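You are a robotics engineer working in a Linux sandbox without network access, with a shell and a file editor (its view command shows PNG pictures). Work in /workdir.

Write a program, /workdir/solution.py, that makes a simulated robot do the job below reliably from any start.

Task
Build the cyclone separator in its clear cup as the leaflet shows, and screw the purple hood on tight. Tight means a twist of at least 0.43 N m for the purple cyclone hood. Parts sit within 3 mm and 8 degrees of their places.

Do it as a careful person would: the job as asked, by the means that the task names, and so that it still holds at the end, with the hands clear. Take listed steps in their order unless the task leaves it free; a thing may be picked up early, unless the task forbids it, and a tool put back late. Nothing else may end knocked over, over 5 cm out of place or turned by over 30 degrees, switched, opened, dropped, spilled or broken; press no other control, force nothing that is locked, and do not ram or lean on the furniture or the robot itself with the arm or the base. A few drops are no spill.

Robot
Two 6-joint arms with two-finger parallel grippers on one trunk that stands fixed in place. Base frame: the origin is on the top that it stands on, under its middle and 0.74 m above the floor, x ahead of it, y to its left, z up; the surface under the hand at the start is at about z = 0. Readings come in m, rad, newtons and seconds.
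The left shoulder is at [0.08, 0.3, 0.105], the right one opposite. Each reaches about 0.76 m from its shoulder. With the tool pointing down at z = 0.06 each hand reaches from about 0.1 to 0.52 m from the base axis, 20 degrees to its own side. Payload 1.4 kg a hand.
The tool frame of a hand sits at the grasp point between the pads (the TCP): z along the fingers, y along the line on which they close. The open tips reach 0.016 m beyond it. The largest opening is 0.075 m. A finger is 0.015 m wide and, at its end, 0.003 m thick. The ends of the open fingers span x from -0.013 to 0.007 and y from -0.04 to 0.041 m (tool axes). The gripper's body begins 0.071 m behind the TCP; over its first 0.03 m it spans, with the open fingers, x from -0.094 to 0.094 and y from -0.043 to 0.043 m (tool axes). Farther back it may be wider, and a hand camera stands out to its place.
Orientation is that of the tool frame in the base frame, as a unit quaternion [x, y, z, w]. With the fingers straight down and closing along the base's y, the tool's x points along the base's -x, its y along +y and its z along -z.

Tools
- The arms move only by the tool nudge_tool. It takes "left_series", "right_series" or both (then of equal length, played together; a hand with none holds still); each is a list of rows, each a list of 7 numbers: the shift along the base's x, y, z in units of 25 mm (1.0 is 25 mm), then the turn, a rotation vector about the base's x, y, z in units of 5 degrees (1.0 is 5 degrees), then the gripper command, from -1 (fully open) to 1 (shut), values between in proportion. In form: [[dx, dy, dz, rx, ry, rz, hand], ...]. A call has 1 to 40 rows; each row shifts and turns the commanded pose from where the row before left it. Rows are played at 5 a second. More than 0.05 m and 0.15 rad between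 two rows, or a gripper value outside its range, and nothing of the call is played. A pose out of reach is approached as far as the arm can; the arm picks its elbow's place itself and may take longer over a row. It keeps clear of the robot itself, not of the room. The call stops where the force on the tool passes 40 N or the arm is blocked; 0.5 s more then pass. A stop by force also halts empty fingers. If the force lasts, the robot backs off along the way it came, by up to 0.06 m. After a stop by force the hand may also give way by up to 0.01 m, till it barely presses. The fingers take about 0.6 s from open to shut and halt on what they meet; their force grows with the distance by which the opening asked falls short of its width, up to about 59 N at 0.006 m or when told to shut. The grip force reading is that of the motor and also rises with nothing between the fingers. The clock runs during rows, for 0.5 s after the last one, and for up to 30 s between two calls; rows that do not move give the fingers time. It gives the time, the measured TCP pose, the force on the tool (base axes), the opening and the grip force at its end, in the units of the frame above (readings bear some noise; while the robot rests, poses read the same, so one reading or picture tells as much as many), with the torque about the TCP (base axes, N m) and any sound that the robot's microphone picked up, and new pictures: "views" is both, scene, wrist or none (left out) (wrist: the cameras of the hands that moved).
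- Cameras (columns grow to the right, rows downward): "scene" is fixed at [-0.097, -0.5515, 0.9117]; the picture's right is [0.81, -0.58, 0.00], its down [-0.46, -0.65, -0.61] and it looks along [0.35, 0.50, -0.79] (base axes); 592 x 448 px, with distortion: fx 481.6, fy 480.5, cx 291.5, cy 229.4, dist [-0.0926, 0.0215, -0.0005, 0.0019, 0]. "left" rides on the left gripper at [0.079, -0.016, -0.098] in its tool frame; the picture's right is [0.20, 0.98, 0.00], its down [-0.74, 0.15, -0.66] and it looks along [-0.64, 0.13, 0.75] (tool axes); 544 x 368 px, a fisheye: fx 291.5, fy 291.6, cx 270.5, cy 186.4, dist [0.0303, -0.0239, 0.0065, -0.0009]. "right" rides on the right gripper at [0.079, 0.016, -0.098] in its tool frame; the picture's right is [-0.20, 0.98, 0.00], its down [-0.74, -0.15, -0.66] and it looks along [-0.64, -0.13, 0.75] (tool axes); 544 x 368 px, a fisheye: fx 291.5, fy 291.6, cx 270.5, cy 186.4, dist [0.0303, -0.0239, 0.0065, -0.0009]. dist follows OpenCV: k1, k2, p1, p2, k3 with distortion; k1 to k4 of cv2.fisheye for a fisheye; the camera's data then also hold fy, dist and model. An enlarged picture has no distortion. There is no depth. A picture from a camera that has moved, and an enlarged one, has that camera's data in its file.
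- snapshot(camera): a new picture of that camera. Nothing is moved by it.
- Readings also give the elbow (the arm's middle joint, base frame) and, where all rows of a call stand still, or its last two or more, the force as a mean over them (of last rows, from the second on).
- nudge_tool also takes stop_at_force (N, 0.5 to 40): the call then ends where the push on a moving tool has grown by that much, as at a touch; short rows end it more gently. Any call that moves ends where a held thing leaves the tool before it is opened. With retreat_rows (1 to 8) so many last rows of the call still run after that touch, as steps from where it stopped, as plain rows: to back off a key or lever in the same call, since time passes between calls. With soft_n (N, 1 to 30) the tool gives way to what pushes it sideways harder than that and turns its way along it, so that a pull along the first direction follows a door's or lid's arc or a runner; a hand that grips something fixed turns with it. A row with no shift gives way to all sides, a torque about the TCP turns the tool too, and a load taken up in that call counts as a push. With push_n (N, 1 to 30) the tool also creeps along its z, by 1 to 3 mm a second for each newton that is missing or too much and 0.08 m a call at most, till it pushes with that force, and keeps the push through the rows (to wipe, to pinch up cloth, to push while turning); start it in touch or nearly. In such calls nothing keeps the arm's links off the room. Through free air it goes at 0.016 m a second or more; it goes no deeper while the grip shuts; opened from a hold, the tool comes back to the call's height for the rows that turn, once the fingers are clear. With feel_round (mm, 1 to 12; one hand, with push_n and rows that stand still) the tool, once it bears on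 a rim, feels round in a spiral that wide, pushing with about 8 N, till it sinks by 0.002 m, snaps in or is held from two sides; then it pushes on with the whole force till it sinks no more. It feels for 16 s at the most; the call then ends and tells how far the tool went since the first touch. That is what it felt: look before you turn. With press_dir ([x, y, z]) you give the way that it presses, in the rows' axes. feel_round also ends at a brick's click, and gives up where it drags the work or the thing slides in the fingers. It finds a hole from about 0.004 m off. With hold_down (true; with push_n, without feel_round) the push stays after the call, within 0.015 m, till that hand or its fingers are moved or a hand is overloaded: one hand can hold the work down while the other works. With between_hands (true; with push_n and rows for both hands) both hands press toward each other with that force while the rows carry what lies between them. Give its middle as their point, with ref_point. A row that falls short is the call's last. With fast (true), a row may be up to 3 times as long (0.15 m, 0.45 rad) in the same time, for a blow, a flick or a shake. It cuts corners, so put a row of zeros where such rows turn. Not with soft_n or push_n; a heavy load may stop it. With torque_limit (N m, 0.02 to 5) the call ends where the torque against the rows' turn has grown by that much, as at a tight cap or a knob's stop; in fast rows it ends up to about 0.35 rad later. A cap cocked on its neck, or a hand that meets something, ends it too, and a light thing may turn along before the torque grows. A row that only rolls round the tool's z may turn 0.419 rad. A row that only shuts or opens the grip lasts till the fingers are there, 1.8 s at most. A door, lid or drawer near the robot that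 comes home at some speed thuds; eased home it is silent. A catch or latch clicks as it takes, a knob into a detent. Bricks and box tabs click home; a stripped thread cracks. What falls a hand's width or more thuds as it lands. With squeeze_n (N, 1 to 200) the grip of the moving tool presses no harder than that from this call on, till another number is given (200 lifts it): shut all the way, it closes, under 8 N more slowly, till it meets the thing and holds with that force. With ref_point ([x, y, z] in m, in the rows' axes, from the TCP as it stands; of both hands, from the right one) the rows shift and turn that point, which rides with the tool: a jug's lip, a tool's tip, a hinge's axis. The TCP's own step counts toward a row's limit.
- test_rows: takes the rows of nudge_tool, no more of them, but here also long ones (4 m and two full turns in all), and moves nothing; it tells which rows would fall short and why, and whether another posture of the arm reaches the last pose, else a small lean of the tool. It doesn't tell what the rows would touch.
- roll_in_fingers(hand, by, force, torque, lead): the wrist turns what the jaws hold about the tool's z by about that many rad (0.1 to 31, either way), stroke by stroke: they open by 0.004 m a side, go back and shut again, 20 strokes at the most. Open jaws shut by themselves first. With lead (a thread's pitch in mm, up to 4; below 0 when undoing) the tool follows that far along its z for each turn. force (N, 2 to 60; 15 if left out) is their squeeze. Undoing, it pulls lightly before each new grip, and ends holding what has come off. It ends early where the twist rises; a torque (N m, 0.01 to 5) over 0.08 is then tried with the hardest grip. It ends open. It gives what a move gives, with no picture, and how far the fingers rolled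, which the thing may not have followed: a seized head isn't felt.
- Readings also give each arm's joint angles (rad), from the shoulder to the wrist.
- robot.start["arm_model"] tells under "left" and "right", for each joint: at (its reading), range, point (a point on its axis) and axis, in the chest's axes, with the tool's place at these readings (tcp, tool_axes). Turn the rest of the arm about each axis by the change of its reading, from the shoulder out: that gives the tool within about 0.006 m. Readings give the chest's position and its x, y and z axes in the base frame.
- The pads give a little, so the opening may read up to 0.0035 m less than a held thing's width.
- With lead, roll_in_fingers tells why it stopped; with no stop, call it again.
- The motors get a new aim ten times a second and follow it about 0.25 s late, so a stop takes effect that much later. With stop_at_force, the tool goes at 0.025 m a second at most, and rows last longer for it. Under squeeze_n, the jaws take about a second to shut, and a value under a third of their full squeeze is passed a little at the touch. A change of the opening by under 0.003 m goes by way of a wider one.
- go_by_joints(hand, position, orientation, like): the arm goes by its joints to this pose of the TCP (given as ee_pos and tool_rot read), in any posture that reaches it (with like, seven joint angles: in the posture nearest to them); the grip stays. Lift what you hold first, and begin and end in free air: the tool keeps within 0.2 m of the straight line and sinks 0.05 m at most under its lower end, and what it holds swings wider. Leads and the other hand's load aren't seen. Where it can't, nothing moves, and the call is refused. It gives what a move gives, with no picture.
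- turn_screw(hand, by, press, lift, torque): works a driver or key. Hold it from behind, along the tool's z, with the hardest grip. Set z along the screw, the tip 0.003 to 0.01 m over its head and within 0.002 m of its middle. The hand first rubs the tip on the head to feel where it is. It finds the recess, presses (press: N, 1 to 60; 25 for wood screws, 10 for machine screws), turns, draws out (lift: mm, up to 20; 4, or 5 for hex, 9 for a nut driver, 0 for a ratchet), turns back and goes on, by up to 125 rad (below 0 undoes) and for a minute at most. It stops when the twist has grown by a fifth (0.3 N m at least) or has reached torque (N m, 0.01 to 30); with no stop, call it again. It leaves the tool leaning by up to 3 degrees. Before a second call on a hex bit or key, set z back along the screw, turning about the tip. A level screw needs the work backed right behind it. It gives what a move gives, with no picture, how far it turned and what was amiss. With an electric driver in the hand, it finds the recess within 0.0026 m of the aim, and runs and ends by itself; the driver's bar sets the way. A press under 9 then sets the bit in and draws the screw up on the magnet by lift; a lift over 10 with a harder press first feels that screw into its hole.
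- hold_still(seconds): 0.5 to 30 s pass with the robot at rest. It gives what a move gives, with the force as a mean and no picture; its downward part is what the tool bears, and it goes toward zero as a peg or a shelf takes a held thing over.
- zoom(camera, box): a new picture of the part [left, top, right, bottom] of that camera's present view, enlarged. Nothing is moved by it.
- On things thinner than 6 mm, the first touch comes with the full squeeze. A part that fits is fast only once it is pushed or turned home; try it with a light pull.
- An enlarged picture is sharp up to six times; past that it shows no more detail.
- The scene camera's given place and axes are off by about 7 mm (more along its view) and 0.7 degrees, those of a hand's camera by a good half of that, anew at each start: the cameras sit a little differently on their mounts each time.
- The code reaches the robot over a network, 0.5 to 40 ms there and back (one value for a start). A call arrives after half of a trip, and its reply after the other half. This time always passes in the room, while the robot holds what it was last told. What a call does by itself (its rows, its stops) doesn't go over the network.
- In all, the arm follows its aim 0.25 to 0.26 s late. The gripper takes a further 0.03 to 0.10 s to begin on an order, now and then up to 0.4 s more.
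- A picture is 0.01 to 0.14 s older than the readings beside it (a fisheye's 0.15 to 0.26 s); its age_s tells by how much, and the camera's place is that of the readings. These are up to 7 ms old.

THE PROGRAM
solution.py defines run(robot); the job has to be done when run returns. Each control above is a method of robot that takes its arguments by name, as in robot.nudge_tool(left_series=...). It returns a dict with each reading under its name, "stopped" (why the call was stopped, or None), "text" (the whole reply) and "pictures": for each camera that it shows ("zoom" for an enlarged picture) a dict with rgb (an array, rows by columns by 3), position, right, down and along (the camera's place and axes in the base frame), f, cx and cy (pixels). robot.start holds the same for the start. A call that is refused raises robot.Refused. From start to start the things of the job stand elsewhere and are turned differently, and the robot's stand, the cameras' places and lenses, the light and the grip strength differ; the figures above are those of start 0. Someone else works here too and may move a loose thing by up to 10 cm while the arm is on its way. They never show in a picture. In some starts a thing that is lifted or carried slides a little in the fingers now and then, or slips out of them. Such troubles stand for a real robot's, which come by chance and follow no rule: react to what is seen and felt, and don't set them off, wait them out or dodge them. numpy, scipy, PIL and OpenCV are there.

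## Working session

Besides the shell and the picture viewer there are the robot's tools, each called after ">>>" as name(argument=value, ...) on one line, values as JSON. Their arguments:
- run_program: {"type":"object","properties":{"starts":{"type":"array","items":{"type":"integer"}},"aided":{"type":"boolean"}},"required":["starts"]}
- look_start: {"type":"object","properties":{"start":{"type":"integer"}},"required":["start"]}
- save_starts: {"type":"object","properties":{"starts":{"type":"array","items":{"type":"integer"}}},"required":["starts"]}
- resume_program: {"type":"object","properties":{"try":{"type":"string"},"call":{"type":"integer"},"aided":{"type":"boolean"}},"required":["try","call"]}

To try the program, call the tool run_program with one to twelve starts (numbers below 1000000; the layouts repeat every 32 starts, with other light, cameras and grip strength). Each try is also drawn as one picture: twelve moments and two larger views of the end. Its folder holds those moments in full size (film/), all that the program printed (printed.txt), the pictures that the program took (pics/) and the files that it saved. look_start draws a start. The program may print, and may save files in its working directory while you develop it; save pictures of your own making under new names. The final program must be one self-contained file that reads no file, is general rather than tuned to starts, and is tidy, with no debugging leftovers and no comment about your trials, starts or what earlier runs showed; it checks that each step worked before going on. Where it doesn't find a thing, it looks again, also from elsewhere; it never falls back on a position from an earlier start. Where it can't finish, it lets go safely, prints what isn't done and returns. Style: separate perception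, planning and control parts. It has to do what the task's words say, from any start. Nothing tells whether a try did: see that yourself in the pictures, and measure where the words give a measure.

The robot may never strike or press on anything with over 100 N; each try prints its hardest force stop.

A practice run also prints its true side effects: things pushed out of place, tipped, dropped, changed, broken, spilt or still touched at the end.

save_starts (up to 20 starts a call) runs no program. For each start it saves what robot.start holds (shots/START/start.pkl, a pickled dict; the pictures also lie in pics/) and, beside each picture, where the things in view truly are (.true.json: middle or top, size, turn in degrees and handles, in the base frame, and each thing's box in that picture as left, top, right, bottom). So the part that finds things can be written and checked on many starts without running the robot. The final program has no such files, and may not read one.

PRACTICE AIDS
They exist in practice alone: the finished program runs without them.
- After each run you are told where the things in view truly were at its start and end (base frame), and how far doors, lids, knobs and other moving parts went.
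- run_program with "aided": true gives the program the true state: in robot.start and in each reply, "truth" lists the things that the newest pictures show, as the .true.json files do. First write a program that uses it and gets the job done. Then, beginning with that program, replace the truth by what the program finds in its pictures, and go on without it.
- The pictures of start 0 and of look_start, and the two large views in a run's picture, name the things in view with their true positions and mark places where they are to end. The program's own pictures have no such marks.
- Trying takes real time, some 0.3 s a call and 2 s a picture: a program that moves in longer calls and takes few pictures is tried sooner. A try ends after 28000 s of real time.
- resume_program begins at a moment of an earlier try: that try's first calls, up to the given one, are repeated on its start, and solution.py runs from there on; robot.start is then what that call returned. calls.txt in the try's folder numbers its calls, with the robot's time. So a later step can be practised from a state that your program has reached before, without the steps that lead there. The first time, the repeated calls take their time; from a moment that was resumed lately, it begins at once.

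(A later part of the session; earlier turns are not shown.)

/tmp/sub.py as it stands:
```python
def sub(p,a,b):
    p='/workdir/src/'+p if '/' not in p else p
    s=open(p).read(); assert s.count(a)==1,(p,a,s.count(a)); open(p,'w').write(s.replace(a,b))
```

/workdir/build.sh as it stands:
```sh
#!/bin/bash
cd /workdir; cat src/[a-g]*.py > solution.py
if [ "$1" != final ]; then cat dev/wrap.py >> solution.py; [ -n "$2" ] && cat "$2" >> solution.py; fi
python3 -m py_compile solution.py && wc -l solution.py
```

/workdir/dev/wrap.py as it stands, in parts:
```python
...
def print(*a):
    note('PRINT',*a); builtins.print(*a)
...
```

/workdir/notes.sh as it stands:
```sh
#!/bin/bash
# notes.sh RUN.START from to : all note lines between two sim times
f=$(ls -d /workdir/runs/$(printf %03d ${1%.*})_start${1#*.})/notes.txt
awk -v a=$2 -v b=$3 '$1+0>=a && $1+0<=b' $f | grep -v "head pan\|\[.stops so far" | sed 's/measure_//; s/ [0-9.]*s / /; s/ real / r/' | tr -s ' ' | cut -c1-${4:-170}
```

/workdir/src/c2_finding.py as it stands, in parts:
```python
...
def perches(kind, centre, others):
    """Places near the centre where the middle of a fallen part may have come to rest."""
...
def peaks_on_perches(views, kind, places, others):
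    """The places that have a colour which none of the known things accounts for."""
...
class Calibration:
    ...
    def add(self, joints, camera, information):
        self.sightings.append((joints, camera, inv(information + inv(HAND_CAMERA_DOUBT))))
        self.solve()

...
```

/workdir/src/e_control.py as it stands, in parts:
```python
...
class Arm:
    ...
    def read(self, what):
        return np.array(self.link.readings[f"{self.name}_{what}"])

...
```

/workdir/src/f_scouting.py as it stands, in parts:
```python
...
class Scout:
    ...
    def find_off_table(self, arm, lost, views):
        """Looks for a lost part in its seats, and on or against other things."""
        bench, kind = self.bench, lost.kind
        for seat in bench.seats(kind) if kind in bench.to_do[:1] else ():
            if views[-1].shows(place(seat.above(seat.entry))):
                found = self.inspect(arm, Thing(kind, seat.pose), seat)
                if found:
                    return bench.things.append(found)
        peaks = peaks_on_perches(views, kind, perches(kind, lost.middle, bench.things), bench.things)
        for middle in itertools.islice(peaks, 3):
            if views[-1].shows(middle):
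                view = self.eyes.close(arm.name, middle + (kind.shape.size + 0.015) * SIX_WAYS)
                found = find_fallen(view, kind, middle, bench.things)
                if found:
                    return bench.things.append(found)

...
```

>>> run_program(starts=[160,161,162,164,166,167,168,169,172,173,174,175], aided=true)

```text
start 160: the program ran to its end; ended at 617 s after 559 calls; force stops 0; side effects: none; picture: runs/032_start160/film.png
truly, at the start (base frame, m): grey dust tube middle [0.443, 0.103, 0.034], turned 120.0 degrees; orange dust skirt middle [0.258, 0.349, 0.014], turned 76.0 degrees; mesh shroud middle [0.442, 0.268, 0.025], turned 62.0 degrees; white cone deck middle [0.455, 0.441, 0.01], turned 142.0 degrees; yellow cyclone cone middle [0.076, -0.092, 0.027], turned 170.0 degrees; yellow cyclone cone middle [0.217, 0.243, 0.027], turned 12.0 degrees; yellow cyclone cone middle [0.13, 0.036, 0.027], turned -100.0 degrees; yellow cyclone cone middle [0.346, -0.145, 0.027], turned 173.0 degrees; yellow cyclone cone middle [0.172, -0.335, 0.027], turned -73.0 degrees; yellow cyclone cone middle [0.445, 0.02, 0.027], turned 63.0 degrees; blue vortex disc middle [0.427, -0.1, 0.018], turned -90.0 degrees; small pleated cartridge middle [0.301, -0.335, 0.015], turned 140.0 degrees; purple cyclone hood middle [0.489, -0.269, 0.053], turned -121.0 degrees; cone stand middle [0.282, -0.13, 0.02], turned -90.0 degrees; clear cyclone cup middle [0.308, 0.065, 0.049], turned -90.0 degrees; cyclone leaflet middle [0.636, 0.065, 0.133], turned -90.0 degrees
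truly, at the end (base frame, m): orange dust skirt middle [0.292, 0.066, 0.059], turned 3.0 degrees; yellow cyclone cone middle [0.322, 0.048, 0.095], turned -68.0 degrees; yellow cyclone cone middle [0.261, 0.048, 0.095], turned -158.0 degrees; blue vortex disc middle [0.291, 0.066, 0.131], turned -90.0 degrees; small pleated cartridge middle [0.291, 0.066, 0.141], turned -73.0 degrees; purple cyclone hood middle [0.292, 0.065, 0.132], turned -168.0 degrees; red comb middle [0.302, 0.62, 0.024], turned -90.0 degrees; comb board middle [0.272, 0.62, 0.011], turned -90.0 degrees; clear turbo brush cover middle [0.426, 0.62, 0.029], turned -90.0 degrees
The white cone deck: the left arm was stopped: stopped in row 10 (left hand): the held thing left the tool; the commanded pose is now the measured one.
end; to do: 0 tight True real 1259

start 161: the program ran to its end; ended at 631 s after 553 calls; force stops 0; side effects: none; picture: runs/032_start161/film.png
truly, at the start (base frame, m): grey dust tube middle [0.121, 0.157, 0.034], turned 168.0 degrees; orange dust skirt middle [0.305, 0.355, 0.014], turned -91.0 degrees; mesh shroud middle [0.427, 0.204, 0.025], turned 89.0 degrees; white cone deck middle [0.513, 0.387, 0.01], turned -168.0 degrees; yellow cyclone cone middle [0.175, -0.056, 0.027], turned 97.0 degrees; yellow cyclone cone middle [0.143, -0.105, 0.027], turned -144.0 degrees; yellow cyclone cone middle [0.385, -0.05, 0.027], turned -128.0 degrees; yellow cyclone cone middle [0.455, 0.013, 0.027], turned 110.0 degrees; yellow cyclone cone middle [0.224, -0.223, 0.027], turned -16.0 degrees; yellow cyclone cone middle [0.207, -0.099, 0.027], turned -172.0 degrees; blue vortex disc middle [0.41, -0.153, 0.018], turned 11.0 degrees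; small pleated cartridge middle [0.354, -0.299, 0.015], turned -63.0 degrees; purple cyclone hood middle [0.578, -0.291, 0.053], turned -22.0 degrees; cone stand middle [0.282, -0.13, 0.02], turned -90.0 degrees; clear cyclone cup middle [0.308, 0.065, 0.049], turned -90.0 degrees; cyclone leaflet middle [0.636, 0.065, 0.133], turned -90.0 degrees
truly, at the end (base frame, m): grey dust tube middle [0.291, 0.065, 0.048], turned 123.0 degrees; orange dust skirt middle [0.292, 0.066, 0.059], turned -166.0 degrees; mesh shroud middle [0.292, 0.066, 0.084], turned 53.0 degrees; white cone deck middle [0.292, 0.067, 0.102], turned 149.0 degrees; yellow cyclone cone middle [0.323, 0.048, 0.095], turned -119.0 degrees; yellow cyclone cone middle [0.293, 0.101, 0.095], turned 72.0 degrees; yellow cyclone cone middle [0.292, 0.031, 0.095], turned -4.0 degrees; yellow cyclone cone middle [0.323, 0.083, 0.095], turned -150.0 degrees; blue vortex disc middle [0.293, 0.065, 0.131], turned 29.0 degrees; small pleated cartridge middle [0.293, 0.065, 0.141], turned -1.0 degrees; purple cyclone hood middle [0.292, 0.065, 0.132], turned -28.0 degrees; bearing block middle [0.247, 0.588, 0.022], turned -90.0 degrees; red comb middle [0.302, 0.62, 0.024], turned -90.0 degrees; comb board middle [0.272, 0.62, 0.011], turned -90.0 degrees; bearing block middle [0.247, 0.652, 0.022], turned -90.0 degrees; clear turbo brush cover middle [0.426, 0.62, 0.029], turned -90.0 degrees
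The white cone deck: it is no longer where it was seen.
end; to do: 0 tight True real 1241

start 162: the program ran to its end; ended at 597 s after 535 calls; force stops 0; side effects: none; picture: runs/032_start162/film.png
truly, at the start (base frame, m): grey dust tube middle [0.133, 0.027, 0.034], turned 92.0 degrees; orange dust skirt middle [0.24, 0.099, 0.014], turned -98.0 degrees; mesh shroud middle [0.427, 0.089, 0.025], turned -82.0 degrees; white cone deck middle [0.522, 0.261, 0.01], turned -39.0 degrees; yellow cyclone cone middle [0.285, -0.187, 0.027], turned 34.0 degrees; yellow cyclone cone middle [0.459, -0.015, 0.027], turned -103.0 degrees; yellow cyclone cone middle [0.475, -0.088, 0.027], turned 109.0 degrees; yellow cyclone cone middle [0.165, -0.13, 0.027], turned 50.0 degrees; yellow cyclone cone middle [0.203, -0.2, 0.027], turned -154.0 degrees; yellow cyclone cone middle [0.134, -0.247, 0.027], turned -110.0 degrees; blue vortex disc middle [0.419, -0.262, 0.018], turned -92.0 degrees; small pleated cartridge middle [0.251, -0.46, 0.015], turned 22.0 degrees; purple cyclone hood middle [0.438, -0.408, 0.053], turned 90.0 degrees; cone stand middle [0.282, -0.28, 0.02], turned -90.0 degrees; clear turbo brush cover middle [0.426, 0.47, 0.029], turned -90.0 degrees; red comb middle [0.302, 0.47, 0.024], turned -90.0 degrees
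truly, at the end (base frame, m): orange dust skirt middle [0.291, -0.084, 0.059], turned -83.0 degrees; yellow cyclone cone middle [0.262, -0.068, 0.095], turned -116.0 degrees; blue vortex disc middle [0.292, -0.086, 0.131], turned -30.0 degrees; small pleated cartridge middle [0.292, -0.086, 0.141], turned 115.0 degrees; purple cyclone hood middle [0.292, -0.085, 0.132], turned 79.0 degrees; cone stand middle [0.282, -0.28, 0.02], turned -90.0 degrees
end; to do: 0 tight True real 1254

start 164: the program ran to its end; ended at 604 s after 591 calls; force stops 0; side effects: none; picture: runs/032_start164/film.png
truly, at the start (base frame, m): grey dust tube middle [0.144, 0.154, 0.034], turned 90.0 degrees; orange dust skirt middle [0.248, 0.291, 0.014], turned 44.0 degrees; mesh shroud middle [0.429, 0.132, 0.025], turned -88.0 degrees; white cone deck middle [0.427, 0.344, 0.01], turned -16.0 degrees; yellow cyclone cone middle [0.199, 0.07, 0.027], turned 120.0 degrees; yellow cyclone cone middle [0.167, -0.1, 0.01], turned 14.0 degrees; yellow cyclone cone middle [0.326, 0.098, 0.027], turned 30.0 degrees; yellow cyclone cone middle [0.442, -0.126, 0.027], turned -158.0 degrees; yellow cyclone cone middle [0.189, -0.324, 0.027], turned -157.0 degrees; yellow cyclone cone middle [0.19, -0.06, 0.027], turned -38.0 degrees; blue vortex disc middle [0.422, -0.21, 0.018], turned -93.0 degrees; small pleated cartridge middle [0.374, -0.348, 0.015], turned 90.0 degrees; purple cyclone hood middle [0.537, -0.373, 0.053], turned -136.0 degrees; cone stand middle [0.216, -0.201, 0.02], turned -74.0 degrees; clear turbo brush cover middle [0.426, 0.52, 0.029], turned -90.0 degrees; red comb middle [0.302, 0.52, 0.024], turned -90.0 degrees
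truly, at the end (base frame, m): grey dust tube middle [0.293, -0.035, 0.048], turned 66.0 degrees; orange dust skirt middle [0.293, -0.035, 0.059], turned -102.0 degrees; mesh shroud middle [0.293, -0.034, 0.084], turned -125.0 degrees; white cone deck middle [0.293, -0.033, 0.102], turned -92.0 degrees; yellow cyclone cone middle [0.263, -0.015, 0.095], turned 147.0 degrees; yellow cyclone cone middle [0.294, 0.002, 0.095], turned -47.0 degrees; yellow cyclone cone middle [0.322, -0.052, 0.095], turned 5.0 degrees; yellow cyclone cone middle [0.292, -0.069, 0.095], turned -126.0 degrees; yellow cyclone cone middle [0.323, -0.017, 0.095], turned -76.0 degrees; yellow cyclone cone middle [0.262, -0.05, 0.095], turned -71.0 degrees; purple cyclone hood middle [0.292, -0.035, 0.132], turned -169.0 degrees; bearing block middle [0.247, 0.488, 0.022], turned -90.0 degrees; red comb middle [0.302, 0.52, 0.024], turned -90.0 degrees; bearing block middle [0.247, 0.552, 0.022], turned -90.0 degrees; comb board middle [0.272, 0.52, 0.011], turned -90.0 degrees; clear turbo brush cover middle [0.426, 0.52, 0.029], turned -90.0 degrees
The orange dust skirt: it has been moved.
end; to do: 0 tight True real 1333

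start 166: the program ran to its end; ended at 594 s after 506 calls; force stops 0; side effects: none; picture: runs/032_start166/film.png
truly, at the start (base frame, m): grey dust tube middle [0.319, 0.196, 0.034], turned -113.0 degrees; orange dust skirt middle [0.199, 0.017, 0.014], turned -25.0 degrees; mesh shroud middle [0.395, 0.054, 0.025], turned -88.0 degrees; white cone deck middle [0.452, 0.208, 0.01], turned 152.0 degrees; yellow cyclone cone middle [0.115, -0.121, 0.027], turned 98.0 degrees; yellow cyclone cone middle [0.074, -0.495, 0.027], turned 41.0 degrees; yellow cyclone cone middle [0.324, -0.453, 0.027], turned 28.0 degrees; yellow cyclone cone middle [0.188, -0.08, 0.027], turned 79.0 degrees; yellow cyclone cone middle [0.425, -0.231, 0.027], turned -53.0 degrees; blue vortex disc middle [0.436, -0.335, 0.018], turned -2.0 degrees; small pleated cartridge middle [0.182, -0.395, 0.015], turned -104.0 degrees; purple cyclone hood middle [0.504, -0.48, 0.053], turned 102.0 degrees; clear turbo brush cover middle [0.426, 0.42, 0.029], turned -90.0 degrees; cone stand middle [0.282, -0.33, 0.02], turned -90.0 degrees; red comb middle [0.302, 0.42, 0.024], turned -90.0 degrees; bearing block middle [0.247, 0.388, 0.022], turned -90.0 degrees
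truly, at the end (base frame, m): grey dust tube middle [0.293, -0.134, 0.048], turned -159.0 degrees; orange dust skirt middle [0.292, -0.134, 0.059], turned -89.0 degrees; mesh shroud middle [0.292, -0.134, 0.084], turned -87.0 degrees; white cone deck middle [0.292, -0.134, 0.102], turned 90.0 degrees; yellow cyclone cone middle [0.322, -0.152, 0.095], turned 136.0 degrees; yellow cyclone cone middle [0.322, -0.117, 0.095], turned 179.0 degrees; yellow cyclone cone middle [0.261, -0.152, 0.095], turned 90.0 degrees; yellow cyclone cone middle [0.262, -0.117, 0.095], turned 167.0 degrees; yellow cyclone cone middle [0.292, -0.1, 0.095], turned 37.0 degrees; blue vortex disc middle [0.293, -0.135, 0.131], turned 30.0 degrees; small pleated cartridge middle [0.293, -0.135, 0.141], turned -81.0 degrees; purple cyclone hood middle [0.292, -0.135, 0.132], turned 79.0 degrees; comb board middle [0.272, 0.42, 0.011], turned -90.0 degrees; cone stand middle [0.282, -0.33, 0.02], turned -90.0 degrees; clear turbo brush cover middle [0.426, 0.42, 0.029], turned -90.0 degrees; clear cyclone cup middle [0.308, -0.135, 0.049], turned -91.0 degrees
end; to do: 0 tight True real 1136

start 167: the program ran to its end; ended at 604 s after 585 calls; force stops 0; side effects: none; picture: runs/032_start167/film.png
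truly, at the start (base frame, m): grey dust tube middle [0.173, 0.222, 0.034], turned 9.0 degrees; orange dust skirt middle [0.247, 0.406, 0.014], turned -167.0 degrees; mesh shroud middle [0.429, 0.256, 0.025], turned -87.0 degrees; white cone deck middle [0.544, 0.421, 0.01], turned 179.0 degrees; yellow cyclone cone middle [0.495, -0.002, 0.027], turned -2.0 degrees; yellow cyclone cone middle [0.36, -0.13, 0.027], turned 48.0 degrees; yellow cyclone cone middle [0.388, -0.282, 0.027], turned 136.0 degrees; yellow cyclone cone middle [0.166, -0.177, 0.027], turned 0.0 degrees; yellow cyclone cone middle [0.434, 0.0, 0.027], turned -94.0 degrees; yellow cyclone cone middle [0.428, 0.06, 0.027], turned 28.0 degrees; blue vortex disc middle [0.455, -0.102, 0.018], turned -18.0 degrees; small pleated cartridge middle [0.297, -0.279, 0.015], turned 149.0 degrees; purple cyclone hood middle [0.49, -0.257, 0.053], turned -95.0 degrees; cone stand middle [0.282, -0.13, 0.02], turned -90.0 degrees; clear cyclone cup middle [0.308, 0.065, 0.049], turned -90.0 degrees; cyclone leaflet middle [0.636, 0.065, 0.133], turned -90.0 degrees
truly, at the end (base frame, m): orange dust skirt middle [0.293, 0.066, 0.059], turned 123.0 degrees; mesh shroud middle [0.292, 0.065, 0.084], turned -133.0 degrees; white cone deck middle [0.292, 0.066, 0.102], turned 150.0 degrees; yellow cyclone cone middle [0.323, 0.083, 0.095], turned 16.0 degrees; yellow cyclone cone middle [0.293, 0.03, 0.095], turned 138.0 degrees; yellow cyclone cone middle [0.323, 0.048, 0.095], turned 30.0 degrees; yellow cyclone cone middle [0.292, 0.1, 0.095], turned -113.0 degrees; blue vortex disc middle [0.294, 0.065, 0.131], turned 30.0 degrees; small pleated cartridge middle [0.294, 0.065, 0.141], turned -155.0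 degrees; purple cyclone hood middle [0.292, 0.065, 0.132], turned -120.0 degrees; bearing block middle [0.247, 0.652, 0.022], turned -90.0 degrees; bearing block middle [0.247, 0.588, 0.022], turned -90.0 degrees; cone stand middle [0.282, -0.13, 0.02], turned -90.0 degrees
end; to do: 0 tight True real 1261

start 168: the program ran to its end; ended at 607 s after 549 calls; force stops 0; side effects: none; picture: runs/032_start168/film.png
truly, at the start (base frame, m): grey dust tube middle [0.395, 0.335, 0.034], turned -76.0 degrees; orange dust skirt middle [0.248, 0.264, 0.014], turned 54.0 degrees; mesh shroud middle [0.411, 0.188, 0.025], turned -91.0 degrees; white cone deck middle [0.522, 0.369, 0.01], turned 45.0 degrees; yellow cyclone cone middle [0.217, -0.319, 0.027], turned -135.0 degrees; yellow cyclone cone middle [0.446, -0.037, 0.027], turned 118.0 degrees; yellow cyclone cone middle [0.266, -0.325, 0.027], turned -177.0 degrees; yellow cyclone cone middle [0.247, 0.139, 0.027], turned 141.0 degrees; yellow cyclone cone middle [0.163, -0.185, 0.027], turned -84.0 degrees; yellow cyclone cone middle [0.119, -0.08, 0.027], turned 29.0 degrees; blue vortex disc middle [0.452, -0.147, 0.018], turned -103.0 degrees; small pleated cartridge middle [0.127, -0.003, 0.015], turned -98.0 degrees; purple cyclone hood middle [0.458, -0.324, 0.053], turned 116.0 degrees; cone stand middle [0.282, -0.18, 0.02], turned -90.0 degrees; clear turbo brush cover middle [0.426, 0.57, 0.029], turned -90.0 degrees; bearing block middle [0.247, 0.538, 0.022], turned -90.0 degrees
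truly, at the end (base frame, m): grey dust tube middle [0.292, 0.016, 0.048], turned -130.0 degrees; orange dust skirt middle [0.291, 0.016, 0.059], turned -31.0 degrees; mesh shroud middle [0.293, 0.015, 0.084], turned -131.0 degrees; white cone deck middle [0.292, 0.015, 0.102], turned -32.0 degrees; yellow cyclone cone middle [0.262, -0.002, 0.095], turned 137.0 degrees; yellow cyclone cone middle [0.293, 0.05, 0.095], turned -80.0 degrees; yellow cyclone cone middle [0.262, 0.033, 0.095], turned 157.0 degrees; yellow cyclone cone middle [0.322, -0.003, 0.095], turned -48.0 degrees; yellow cyclone cone middle [0.323, 0.031, 0.095], turned 86.0 degrees; blue vortex disc middle [0.292, 0.015, 0.131], turned -91.0 degrees; small pleated cartridge middle [0.292, 0.016, 0.141], turned -78.0 degrees; purple cyclone hood middle [0.292, 0.015, 0.132], turned 85.0 degrees; bearing block middle [0.247, 0.538, 0.022], turned -90.0 degrees; red comb middle [0.302, 0.57, 0.024], turned -90.0 degrees; bearing block middle [0.247, 0.602, 0.022], turned -90.0 degrees; comb board middle [0.272, 0.57, 0.011], turned -90.0 degrees
end; to do: 0 tight True real 1278

start 169: the program ran to its end; ended at 670 s after 620 calls; force stops 0; side effects: none; picture: runs/032_start169/film.png
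truly, at the start (base frame, m): grey dust tube middle [0.385, -0.108, 0.034], turned 92.0 degrees; orange dust skirt middle [0.192, 0.265, 0.014], turned -68.0 degrees; mesh shroud middle [0.368, 0.081, 0.025], turned -141.0 degrees; white cone deck middle [0.37, 0.27, 0.01], turned -105.0 degrees; yellow cyclone cone middle [0.086, -0.421, 0.027], turned -63.0 degrees; yellow cyclone cone middle [0.093, -0.088, 0.027], turned 128.0 degrees; yellow cyclone cone middle [0.26, -0.437, 0.027], turned -42.0 degrees; yellow cyclone cone middle [0.168, -0.451, 0.027], turned -90.0 degrees; yellow cyclone cone middle [0.117, -0.027, 0.027], turned 86.0 degrees; yellow cyclone cone middle [0.426, -0.305, 0.027], turned 148.0 degrees; blue vortex disc middle [0.394, -0.219, 0.018], turned -6.0 degrees; small pleated cartridge middle [0.019, -0.157, 0.015], turned 22.0 degrees; purple cyclone hood middle [0.44, -0.426, 0.053], turned -28.0 degrees; cone stand middle [0.232, -0.28, 0.02], turned -90.0 degrees; clear turbo brush cover middle [0.376, 0.47, 0.029], turned -90.0 degrees; red comb middle [0.252, 0.47, 0.024], turned -90.0 degrees
truly, at the end (base frame, m): grey dust tube middle [0.243, -0.084, 0.048], turned 112.0 degrees; orange dust skirt middle [0.243, -0.084, 0.059], turned -120.0 degrees; mesh shroud middle [0.242, -0.085, 0.084], turned -167.0 degrees; white cone deck middle [0.242, -0.085, 0.102], turned -149.0 degrees; yellow cyclone cone middle [0.212, -0.068, 0.095], turned -175.0 degrees; yellow cyclone cone middle [0.273, -0.103, 0.095], turned -25.0 degrees; yellow cyclone cone middle [0.212, -0.103, 0.095], turned 17.0 degrees; yellow cyclone cone middle [0.242, -0.05, 0.095], turned 83.0 degrees; small pleated cartridge middle [0.242, -0.085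, 0.141], turned -78.0 degrees; purple cyclone hood middle [0.242, -0.085, 0.132], turned -46.0 degrees; cone stand middle [0.232, -0.28, 0.02], turned -90.0 degrees; bearing block middle [0.197, 0.502, 0.022], turned -90.0 degrees; turbo brush shell middle [0.258, 0.695, 0.026], turned -90.0 degrees; comb board middle [0.222, 0.47, 0.011], turned -90.0 degrees
end; to do: 0 tight True real 1281

start 172: the program ran to its end; ended at 590 s after 547 calls; force stops 0; side effects: none; picture: runs/032_start172/film.png
truly, at the start (base frame, m): grey dust tube middle [0.474, -0.184, 0.034], turned 171.0 degrees; orange dust skirt middle [0.244, 0.003, 0.014], turned -26.0 degrees; mesh shroud middle [0.422, -0.061, 0.025], turned -84.0 degrees; white cone deck middle [0.517, 0.125, 0.01], turned 144.0 degrees; yellow cyclone cone middle [0.5, -0.253, 0.027], turned -47.0 degrees; yellow cyclone cone middle [0.166, -0.485, 0.027], turned 33.0 degrees; yellow cyclone cone middle [0.181, -0.402, 0.027], turned -168.0 degrees; yellow cyclone cone middle [0.378, -0.52, 0.027], turned -162.0 degrees; yellow cyclone cone middle [0.189, -0.332, 0.027], turned 11.0 degrees; yellow cyclone cone middle [0.12, -0.618, 0.027], turned -102.0 degrees; blue vortex disc middle [0.402, -0.382, 0.018], turned -95.0 degrees; small pleated cartridge middle [0.303, -0.611, 0.015], turned 146.0 degrees; purple cyclone hood middle [0.509, -0.574, 0.053], turned 15.0 degrees; clear turbo brush cover middle [0.426, 0.32, 0.029], turned -90.0 degrees; red comb middle [0.302, 0.32, 0.024], turned -90.0 degrees; clear cyclone cup middle [0.308, -0.235, 0.049], turned -90.0 degrees
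truly, at the end (base frame, m): orange dust skirt middle [0.293, -0.234, 0.059], turned -65.0 degrees; white cone deck middle [0.294, -0.235, 0.102], turned 89.0 degrees; yellow cyclone cone middle [0.324, -0.218, 0.095], turned -13.0 degrees; purple cyclone hood middle [0.292, -0.235, 0.132], turned -17.0 degrees; cone stand middle [0.282, -0.43, 0.02], turned -90.0 degrees; turbo brush shell middle [0.308, 0.545, 0.026], turned -90.0 degrees; red comb middle [0.302, 0.32, 0.024], turned -90.0 degrees; comb board middle [0.272, 0.32, 0.011], turned -90.0 degrees; clear cyclone cup middle [0.308, -0.235, 0.049], turned -91.0 degrees; clear turbo brush cover middle [0.426, 0.32, 0.029], turned -90.0 degrees; hose neck middle [0.44, 0.735, 0.034], turned -90.0 degrees; axle board middle [0.357, 0.77, 0.019], turned -90.0 degrees
end; to do: 0 tight True real 1255

start 173: the program ran to its end; ended at 582 s after 515 calls; force stops 0; side effects: none; picture: runs/032_start173/film.png
truly, at the start (base frame, m): grey dust tube middle [0.44, -0.325, 0.034], turned -60.0 degrees; orange dust skirt middle [0.217, -0.055, 0.014], turned -56.0 degrees; mesh shroud middle [0.417, -0.142, 0.025], turned 24.0 degrees; white cone deck middle [0.567, 0.048, 0.01], turned -68.0 degrees; yellow cyclone cone middle [0.182, -0.306, 0.027], turned 37.0 degrees; yellow cyclone cone middle [0.267, -0.203, 0.027], turned 87.0 degrees; yellow cyclone cone middle [0.318, -0.643, 0.027], turned 65.0 degrees; yellow cyclone cone middle [0.091, -0.47, 0.027], turned 80.0 degrees; yellow cyclone cone middle [0.192, -0.546, 0.027], turned -93.0 degrees; yellow cyclone cone middle [0.357, -0.465, 0.027], turned 81.0 degrees; blue vortex disc middle [0.455, -0.505, 0.018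], turned -67.0 degrees; small pleated cartridge middle [0.086, -0.645, 0.015], turned -47.0 degrees; purple cyclone hood middle [0.555, -0.658, 0.053], turned 88.0 degrees; clear turbo brush cover middle [0.426, 0.22, 0.029], turned -90.0 degrees; clear cyclone cup middle [0.308, -0.335, 0.049], turned -90.0 degrees; red comb middle [0.302, 0.22, 0.024], turned -90.0 degrees
truly, at the end (base frame, m): grey dust tube middle [0.292, -0.335, 0.048], turned -67.0 degrees; orange dust skirt middle [0.293, -0.335, 0.059], turned -144.0 degrees; mesh shroud middle [0.293, -0.334, 0.084], turned -28.0 degrees; yellow cyclone cone middle [0.324, -0.352, 0.095], turned -55.0 degrees; yellow cyclone cone middle [0.263, -0.351, 0.095], turned 76.0 degrees; yellow cyclone cone middle [0.264, -0.316, 0.095], turned 94.0 degrees; yellow cyclone cone middle [0.324, -0.317, 0.095], turned -144.0 degrees; yellow cyclone cone middle [0.293, -0.369, 0.095], turned -96.0 degrees; yellow cyclone cone middle [0.294, -0.299, 0.095], turned 7.0 degrees; blue vortex disc middle [0.293, -0.335, 0.131], turned -30.0 degrees; purple cyclone hood middle [0.292, -0.334, 0.132], turned 28.0 degrees; turbo brush shell middle [0.308, 0.445, 0.026], turned -90.0 degrees; small brush roll middle [0.262, 0.67, 0.034], turned -90.0 degrees; green turbine middle [0.343, 0.671, 0.034], turned -90.0 degrees; cone stand middle [0.282, -0.53, 0.02], turned -90.0 degrees; bearing block middle [0.247, 0.252, 0.022], turned -90.0 degrees
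The small pleated cartridge: it is no longer where it was seen.
end; to do: 0 tight True real 1152

start 174: the program ran to its end; ended at 597 s after 542 calls; force stops 0; side effects: none; picture: runs/032_start174/film.png
truly, at the start (base frame, m): grey dust tube middle [0.187, 0.11, 0.034], turned 94.0 degrees; orange dust skirt middle [0.338, 0.443, 0.014], turned 129.0 degrees; mesh shroud middle [0.427, 0.258, 0.025], turned 104.0 degrees; white cone deck middle [0.555, 0.44, 0.01], turned 18.0 degrees; yellow cyclone cone middle [0.368, -0.221, 0.027], turned 9.0 degrees; yellow cyclone cone middle [0.105, 0.124, 0.027], turned 149.0 degrees; yellow cyclone cone middle [0.494, 0.076, 0.027], turned 58.0 degrees; yellow cyclone cone middle [0.426, 0.045, 0.027], turned -25.0 degrees; yellow cyclone cone middle [0.107, -0.074, 0.027], turned 107.0 degrees; blue vortex disc middle [0.441, -0.078, 0.018], turned -72.0 degrees; small pleated cartridge middle [0.36, -0.317, 0.015], turned 35.0 degrees; purple cyclone hood middle [0.519, -0.263, 0.053], turned -142.0 degrees; cone stand middle [0.282, -0.13, 0.02], turned -90.0 degrees; clear cyclone cup middle [0.308, 0.065, 0.049], turned -90.0 degrees; cyclone leaflet middle [0.636, 0.065, 0.133], turned -90.0 degrees; clear turbo brush cover middle [0.426, 0.62, 0.029], turned -90.0 degrees
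truly, at the end (base frame, m): orange dust skirt middle [0.293, 0.064, 0.059], turned 26.0 degrees; yellow cyclone cone middle [0.293, 0.099, 0.095], turned 127.0 degrees; blue vortex disc middle [0.294, 0.064, 0.131], turned -29.0 degrees; small pleated cartridge middle [0.294, 0.063, 0.141], turned 105.0 degrees; purple cyclone hood middle [0.292, 0.065, 0.132], turned -169.0 degrees; red comb middle [0.302, 0.62, 0.024], turned -90.0 degrees; comb board middle [0.272, 0.62, 0.011], turned -90.0 degrees; clear turbo brush cover middle [0.426, 0.62, 0.029], turned -90.0 degrees
end; to do: 0 tight True real 1260

start 175: the program ran to its end; ended at 592 s after 513 calls; force stops 0; side effects: none; picture: runs/032_start175/film.png
truly, at the start (base frame, m): grey dust tube middle [0.153, -0.015, 0.034], turned -88.0 degrees; orange dust skirt middle [0.257, 0.131, 0.014], turned 107.0 degrees; mesh shroud middle [0.436, 0.132, 0.025], turned 83.0 degrees; white cone deck middle [0.486, 0.289, 0.01], turned -50.0 degrees; yellow cyclone cone middle [0.176, -0.091, 0.027], turned 17.0 degrees; yellow cyclone cone middle [0.215, -0.478, 0.027], turned 23.0 degrees; yellow cyclone cone middle [0.375, -0.186, 0.027], turned 31.0 degrees; yellow cyclone cone middle [0.122, -0.102, 0.027], turned 62.0 degrees; yellow cyclone cone middle [0.313, -0.48, 0.027], turned -100.0 degrees; blue vortex disc middle [0.463, -0.134, 0.018], turned -87.0 degrees; small pleated cartridge middle [0.159, -0.244, 0.015], turned -164.0 degrees; purple cyclone hood middle [0.436, -0.299, 0.053], turned 98.0 degrees; cone stand middle [0.282, -0.28, 0.02], turned -90.0 degrees; clear turbo brush cover middle [0.426, 0.47, 0.029], turned -90.0 degrees; red comb middle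 [0.302, 0.47, 0.024], turned -90.0 degrees; bearing block middle [0.247, 0.438, 0.022], turned -90.0 degrees
truly, at the end (base frame, m): grey dust tube middle [0.293, -0.084, 0.048], turned -122.0 degrees; orange dust skirt middle [0.292, -0.084, 0.059], turned 59.0 degrees; mesh shroud middle [0.293, -0.084, 0.084], turned 48.0 degrees; white cone deck middle [0.293, -0.083, 0.102], turned -89.0 degrees; yellow cyclone cone middle [0.293, -0.048, 0.095], turned 75.0 degrees; yellow cyclone cone middle [0.323, -0.066, 0.095], turned 153.0 degrees; yellow cyclone cone middle [0.263, -0.101, 0.095], turned 98.0 degrees; yellow cyclone cone middle [0.323, -0.101, 0.095], turned -19.0 degrees; yellow cyclone cone middle [0.262, -0.066, 0.095], turned 104.0 degrees; blue vortex disc middle [0.293, -0.082, 0.131], turned -90.0 degrees; small pleated cartridge middle [0.293, -0.083, 0.141], turned 25.0 degrees; purple cyclone hood middle [0.292, -0.085, 0.132], turned 49.0 degrees; bearing block middle [0.247, 0.438, 0.022], turned -90.0 degrees; bearing block middle [0.247, 0.502, 0.022], turned -90.0 degrees; red comb middle [0.302, 0.47, 0.024], turned -90.0 degrees; comb board middle [0.272, 0.47, 0.011], turned -90.0 degrees
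The purple cyclone hood: it is not seen to sit right.
end; to do: 0 tight True real 1166
```

```bash
cd /workdir; python3 dev/final.py 32; grep -h "== tighten" runs/032*/notes.txt | cut -c1-90; grep -c test_rows runs/032*/notes.txt | tr '\n' ' '; t=$(grep "not seen to sit" runs/032_start175/notes.txt | awk '{print $1}'); ./notes.sh 32.175 $(python3 -c "print($t-14,$t+30)") 190
```

```text
032_start160 tube(1,0,0) skir(1,0,0) shro(0,-1,0) deck(0,-1,0) disc(1,0,0) cart(1,0,0) hood(0,0,6) cones r 36 34 34 35 36 34
032_start161 tube(-1,0,0) skir(0,0,0) shro(0,1,0) deck(0,2,0) disc(0,0,0) cart(0,0,0) hood(0,0,6) cones r 34 35 34 36 34 36
032_start162 tube(-1,0,0) skir(-1,1,0) shro(-1,-1,0) deck(0,-1,0) disc(-1,-1,0) cart(-1,-2,0) hood(0,0,6) cones r 36 34 34 35 36 34
032_start164 tube(1,-1,0) skir(1,0,0) shro(1,1,0) deck(1,1,0) disc(0,1,0) cart(0,0,0) hood(0,0,6) cones r 35 36 34 34 36 34
032_start166 tube(1,0,0) skir(0,1,0) shro(0,0,0) deck(-1,0,0) disc(0,0,0) cart(0,0,0) hood(0,0,6) cones r 34 35 36 35 35 35
032_start167 tube(0,0,0) skir(0,1,0) shro(-1,0,0) deck(0,0,0) disc(1,0,0) cart(1,0,0) hood(0,0,6) cones r 35 35 35 34 35 35
032_start168 tube(0,0,0) skir(-1,0,0) shro(1,-1,0) deck(0,-1,0) disc(0,0,0) cart(-1,0,0) hood(0,0,6) cones r 37 36 34 34 36 34
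032_start169 tube(1,1,0) skir(1,2,0) shro(0,0,0) deck(0,0,0) disc(-1,0,0) cart(-1,1,0) hood(0,0,6) cones r 34 35 36 36 34 36
032_start172 tube(1,0,0) skir(1,1,0) shro(0,1,0) deck(1,1,0) disc(0,1,0) cart(1,1,0) hood(0,0,6) cones r 35 36 34 35 35 34
032_start173 tube(0,0,0) skir(1,0,0) shro(1,1,0) deck(1,1,0) disc(0,0,0) cart(0,0,0) hood(0,0,6) cones r 35 34 35 36 34 36
032_start174 tube(1,-1,0) skir(0,-1,0) shro(1,0,0) deck(2,0,0) disc(1,-1,0) cart(1,-1,0) hood(0,0,6) cones r 36 34 34 36 37 32
032_start175 tube(1,1,0) skir(0,1,0) shro(1,0,0) deck(1,1,0) disc(1,2,0) cart(1,1,0) hood(0,0,6) cones r 36 36 34 36 35 34
 611.1 == tighten 411s real 1256 turned 452 last 0.65 base 0.10
 622.7 == tighten 413s real 1237 turned 454 last 0.74 base 0.11
 591.9 == tighten 457s real 1251 turned 452 last 0.65 base 0.04
 596.2 == tighten 468s real 1330 turned 454 last 0.68 base 0.08
 588.7 == tighten 377s real 1132 turned 455 last 0.85 base 0.09
 596.0 == tighten 463s real 1258 turned 453 last 0.64 base 0.07
 599.1 == tighten 431s real 1274 turned 454 last 0.74 base 0.08
 661.5 == tighten 393s real 1277 turned 449 last 0.63 base 0.08
 585.1 == tighten 446s real 1252 turned 452 last 0.65 base 0.07
 576.7 == tighten 390s real 1149 turned 450 last 0.72 base 0.07
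 591.1 == tighten 440s real 1257 turned 454 last 0.65 base 0.08
 584.1 == tighten 405s real 1162 turned 447 last 0.69 base 0.09
runs/032_start160/notes.txt:0 runs/032_start161/notes.txt:0 runs/032_start162/notes.txt:0 runs/032_start164/notes.txt:0 runs/032_start166/notes.txt:0 runs/032_start167/notes.txt:0 runs/032_start168/notes.txt:0 runs/032_start169/notes.txt:12 runs/032_start172/notes.txt:0 runs/032_start173/notes.txt:0 runs/032_start174/notes.txt:0 runs/032_start175/notes.txt:4  485.3 r v0.06 at [267 -82 214] err [-0.8 -1.2 -3.4 -0.2 0.4 0.2] F [-0 -1 -1] Mz -0.04 w 39.9
 485.3 #228 held v161 hood sup 0.66 n 285 moved [-0.1 -0.1 0.1 -0.0 -0.0 0.0] err[0.8 -1.4 0.6] tilt 0.4/0 true[290 -85 165]
 485.3 #229 assembly v162 sup 0.00 n 0 top moves [0.0 0.0 0.0] [0.0 0.0 0.0]
 486.5 r v0.03 at [268 -81 213] err [-0.1 0.2 0.2 -0.0 0.1 -0.0] F [1 0 0] Mz 0.02 w 39.9
 487.8 r v0.03T at [268 -82 201] err [-0.2 -0.1 -0.2 -0.1 0.2 -0.1] F [0 2 0] Mz 0.01 w 39.9
 489.3 r v0.03T at [268 -82 192] err [0.2 -0.7 1.2 -0.1 -0.1 0.2] F [1 1 0] Mz -0.04 w 39.9
 490.6 r v0.03T at [268 -81 187] err [0.3 0.3 7.5 0.8 -1.0 -0.0] F [2 2 5] Mz 0.02 w 39.9
 491.7 r v0.03 at [269 -80 187] err [1.0 1.2 2.5 0.6 -0.7 -0.0] F [-1 -1 -1] Mz 0.00 w 39.9
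 492.6 r v0.03 at [269 -80 187] err [1.2 1.5 2.6 0.6 -0.5 -0.1] F [-2 -2 -1] Mz 0.01 w 39.9
 493.6 r v0.03 at [269 -80 187] err [0.8 1.5 2.6 0.5 -0.4 0.0] F [-1 -0 2] Mz 0.00 w 39.9
 493.6 == lower r727 True z 0.6
 497.3 r v0.06 at [256 -88 231] err [1.6 0.3 1.4 0.2 -0.3 0.1] F [1 0 -2] Mz 0.03 w 50.7
 497.3 #230 assembly v163 sup 0.77 n 30 top moves [3.5 -0.3 0.3] [-0.0 -0.1 0.1]
 497.3 #231 seated v163 hood sup 0.65 n 327 moved [-3.1 0.4 1.0 -0.0 -0.1 -0.0] err[0.4 0.2 1.9] tilt 0.2/0 true[292 -85 138]
 497.3 == inspect r739 fixed False off [-3.2 0.6 1.0] err[-3.0 0.6 1.5] tilt 0.1/0 true[292 -85 138]
 497.3 PRINT The purple cyclone hood: it is not seen to sit right.
 501.5 r v0.06 at [256 -86 249] err [-0.2 1.4 -1.2 -0.4 0.4 0.1] F [-1 -1 -1] Mz 0.00 w 61.8
 501.5 #233 find v168 purple cyclone hood 0 of 1 least 0.62
 506.3 r v0.20 at [324 0 211] err [-0.5 0.6 0.8 0.0 -0.1 0.1] F [0 -0 2] Mz 0.02 w 74.8
 506.3 == look_at r749 right camera [210 12 244]
 506.3 #234 find v169 purple cyclone hood 0 of 1 least 0.62
 506.3 #235 assembly v170 sup 0.85 n 55 top moves [0.7 -1.1 -1.5] [-0.2 0.1 -0.4]
 506.3 #236 seated v170 hood sup 0.68 n 271 moved [0.0 0.5 1.9 0.3 -0.2 0.0] err[0.7 -1.0 0.9] tilt 0.2/0 true[292 -85 138]
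 506.3 == inspect r753 fixed True off [0.0 0.5 0.0] err[0.2 0.5 0.5] tilt 0.0/0 true[292 -85 138]
 513.6 r v0.20 at [277 -111 222] err [0.2 -0.1 0.3 0.4 -0.1 -0.0] F [-1 0 0] Mz -0.02 w 63.7
 515.5 r v0.06 at [272 -86 188] err [-2.2 -1.1 2.8 0.1 -0.3 -0.1] F [1 0 -0] Mz 0.04 w 63.7
 518.4 r v0.20T at [271 -86 187] err [-1.1 -1.2 8.3 0.9 -0.5 -0.5] F [1 -2 7] Mz 0.10 w 40.1
 519.9 r v0.20T at [268 -84 187] err [-1.2 -0.8 8.5 0.7 -0.8 0.0] F [0 -1 5] Mz 0.05 w 40.1
 521.4 r v0.20T at [267 -82 186] err [-0.8 -0.6 8.5 0.2 -0.9 0.6] F [-2 -4 4] Mz 0.12 w 40.1
 522.9 r v0.20T at [266 -80 187] err [-0.6 -1.0 8.9 0.1 -1.3 1.2] F [-2 -2 4] Mz 0.11 w 40.1
 524.6 r v0.20T at [267 -77 186] err [0.4 -0.7 8.6 -0.4 -1.4 0.5] F [-2 -2 3] Mz 0.05 w 40.1
```

```bash
cd /workdir; cat > dev/lint.py <<'E'
import ast,glob,re,collections
src=''.join(open(f).read() for f in sorted(glob.glob('/workdir/src/[a-g]*.py')))
for f in sorted(glob.glob('/workdir/src/[a-g]*.py')):
    for i,l in enumerate(open(f),1):
        if len(l.rstrip('\n'))>100 or l.rstrip('\n')!=l.rstrip(): print('LONG',f[13:],i,len(l)-1)
tree=ast.parse(src); uses=collections.Counter()
for n in ast.walk(tree):
    if isinstance(n,ast.Name) and isinstance(n.ctx,ast.Load): uses[n.id]+=1
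    if isinstance(n,ast.Attribute) and isinstance(n.ctx,ast.Load): uses[n.attr]+=1
defs=set()
for n in ast.walk(tree):
    if isinstance(n,(ast.FunctionDef,ast.ClassDef)): defs.add(n.name)
    if isinstance(n,ast.alias): defs.add((n.asname or n.name).split('.')[0])
    if isinstance(n,ast.Attribute) and isinstance(n.ctx,ast.Store): defs.add(n.attr)
    if isinstance(n,ast.Name) and isinstance(n.ctx,ast.Store): defs.add(n.id)
print('unused:',sorted(d for d in defs if not uses[d] and not d.startswith('_')))
import builtins
args={a.arg for n in ast.walk(tree) if isinstance(n,ast.arguments) for a in n.args+n.kwonlyargs+[x for x in (n.vararg,n.kwarg) if x]}|{n.name for n in ast.walk(tree) if isinstance(n,ast.ExceptHandler)}
print('undefined:',sorted({n.id for n in ast.walk(tree) if isinstance(n,ast.Name)}-defs-args-set(dir(builtins))))
for fn in ast.walk(tree):
    if isinstance(fn,ast.FunctionDef):
        L={n.id for n in ast.walk(fn) if isinstance(n,ast.Name) and isinstance(n.ctx,ast.Load)}
        S={n.id for n in ast.walk(fn) if isinstance(n,ast.Name) and isinstance(n.ctx,ast.Store)}|{a.arg for a in fn.args.args}
        u=sorted(S-L-{'_','self'})
        if u: print('unused in',fn.name,u)
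top=collections.Counter(n.name for n in tree.body if isinstance(n,(ast.FunctionDef,ast.ClassDef)))
print('dups',[k for k,v in top.items() if v>1])
E
python3 dev/lint.py; cat dev/sub.py
```

```text
LONG f_scouting.py 311 101
unused: []
undefined: []
dups []
def sub(p,a,b):
    p='/workdir/src/'+p if '/' not in p else p
    s=open(p).read(); assert s.count(a)==1,(p,a,s.count(a)); open(p,'w').write(s.replace(a,b))
```

```bash
cd /workdir; cat > /tmp/e5.py <<'E'
exec(open('dev/sub.py').read())
sub('f_scouting.py','''        peaks = peaks_on_perches(views, kind, perches(kind, lost.middle, bench.things), bench.things)
        for middle in itertools.islice(peaks, 3):
''','''        places = perches(kind, lost.middle, bench.things)
        for middle in itertools.islice(peaks_on_perches(views, kind, places, bench.things), 3):
''')
E
python3 /tmp/e5.py; python3 dev/lint.py; ./build.sh final; cp -r src old/src_033
```

```text
unused: []
undefined: []
dups []
2491 solution.py
```

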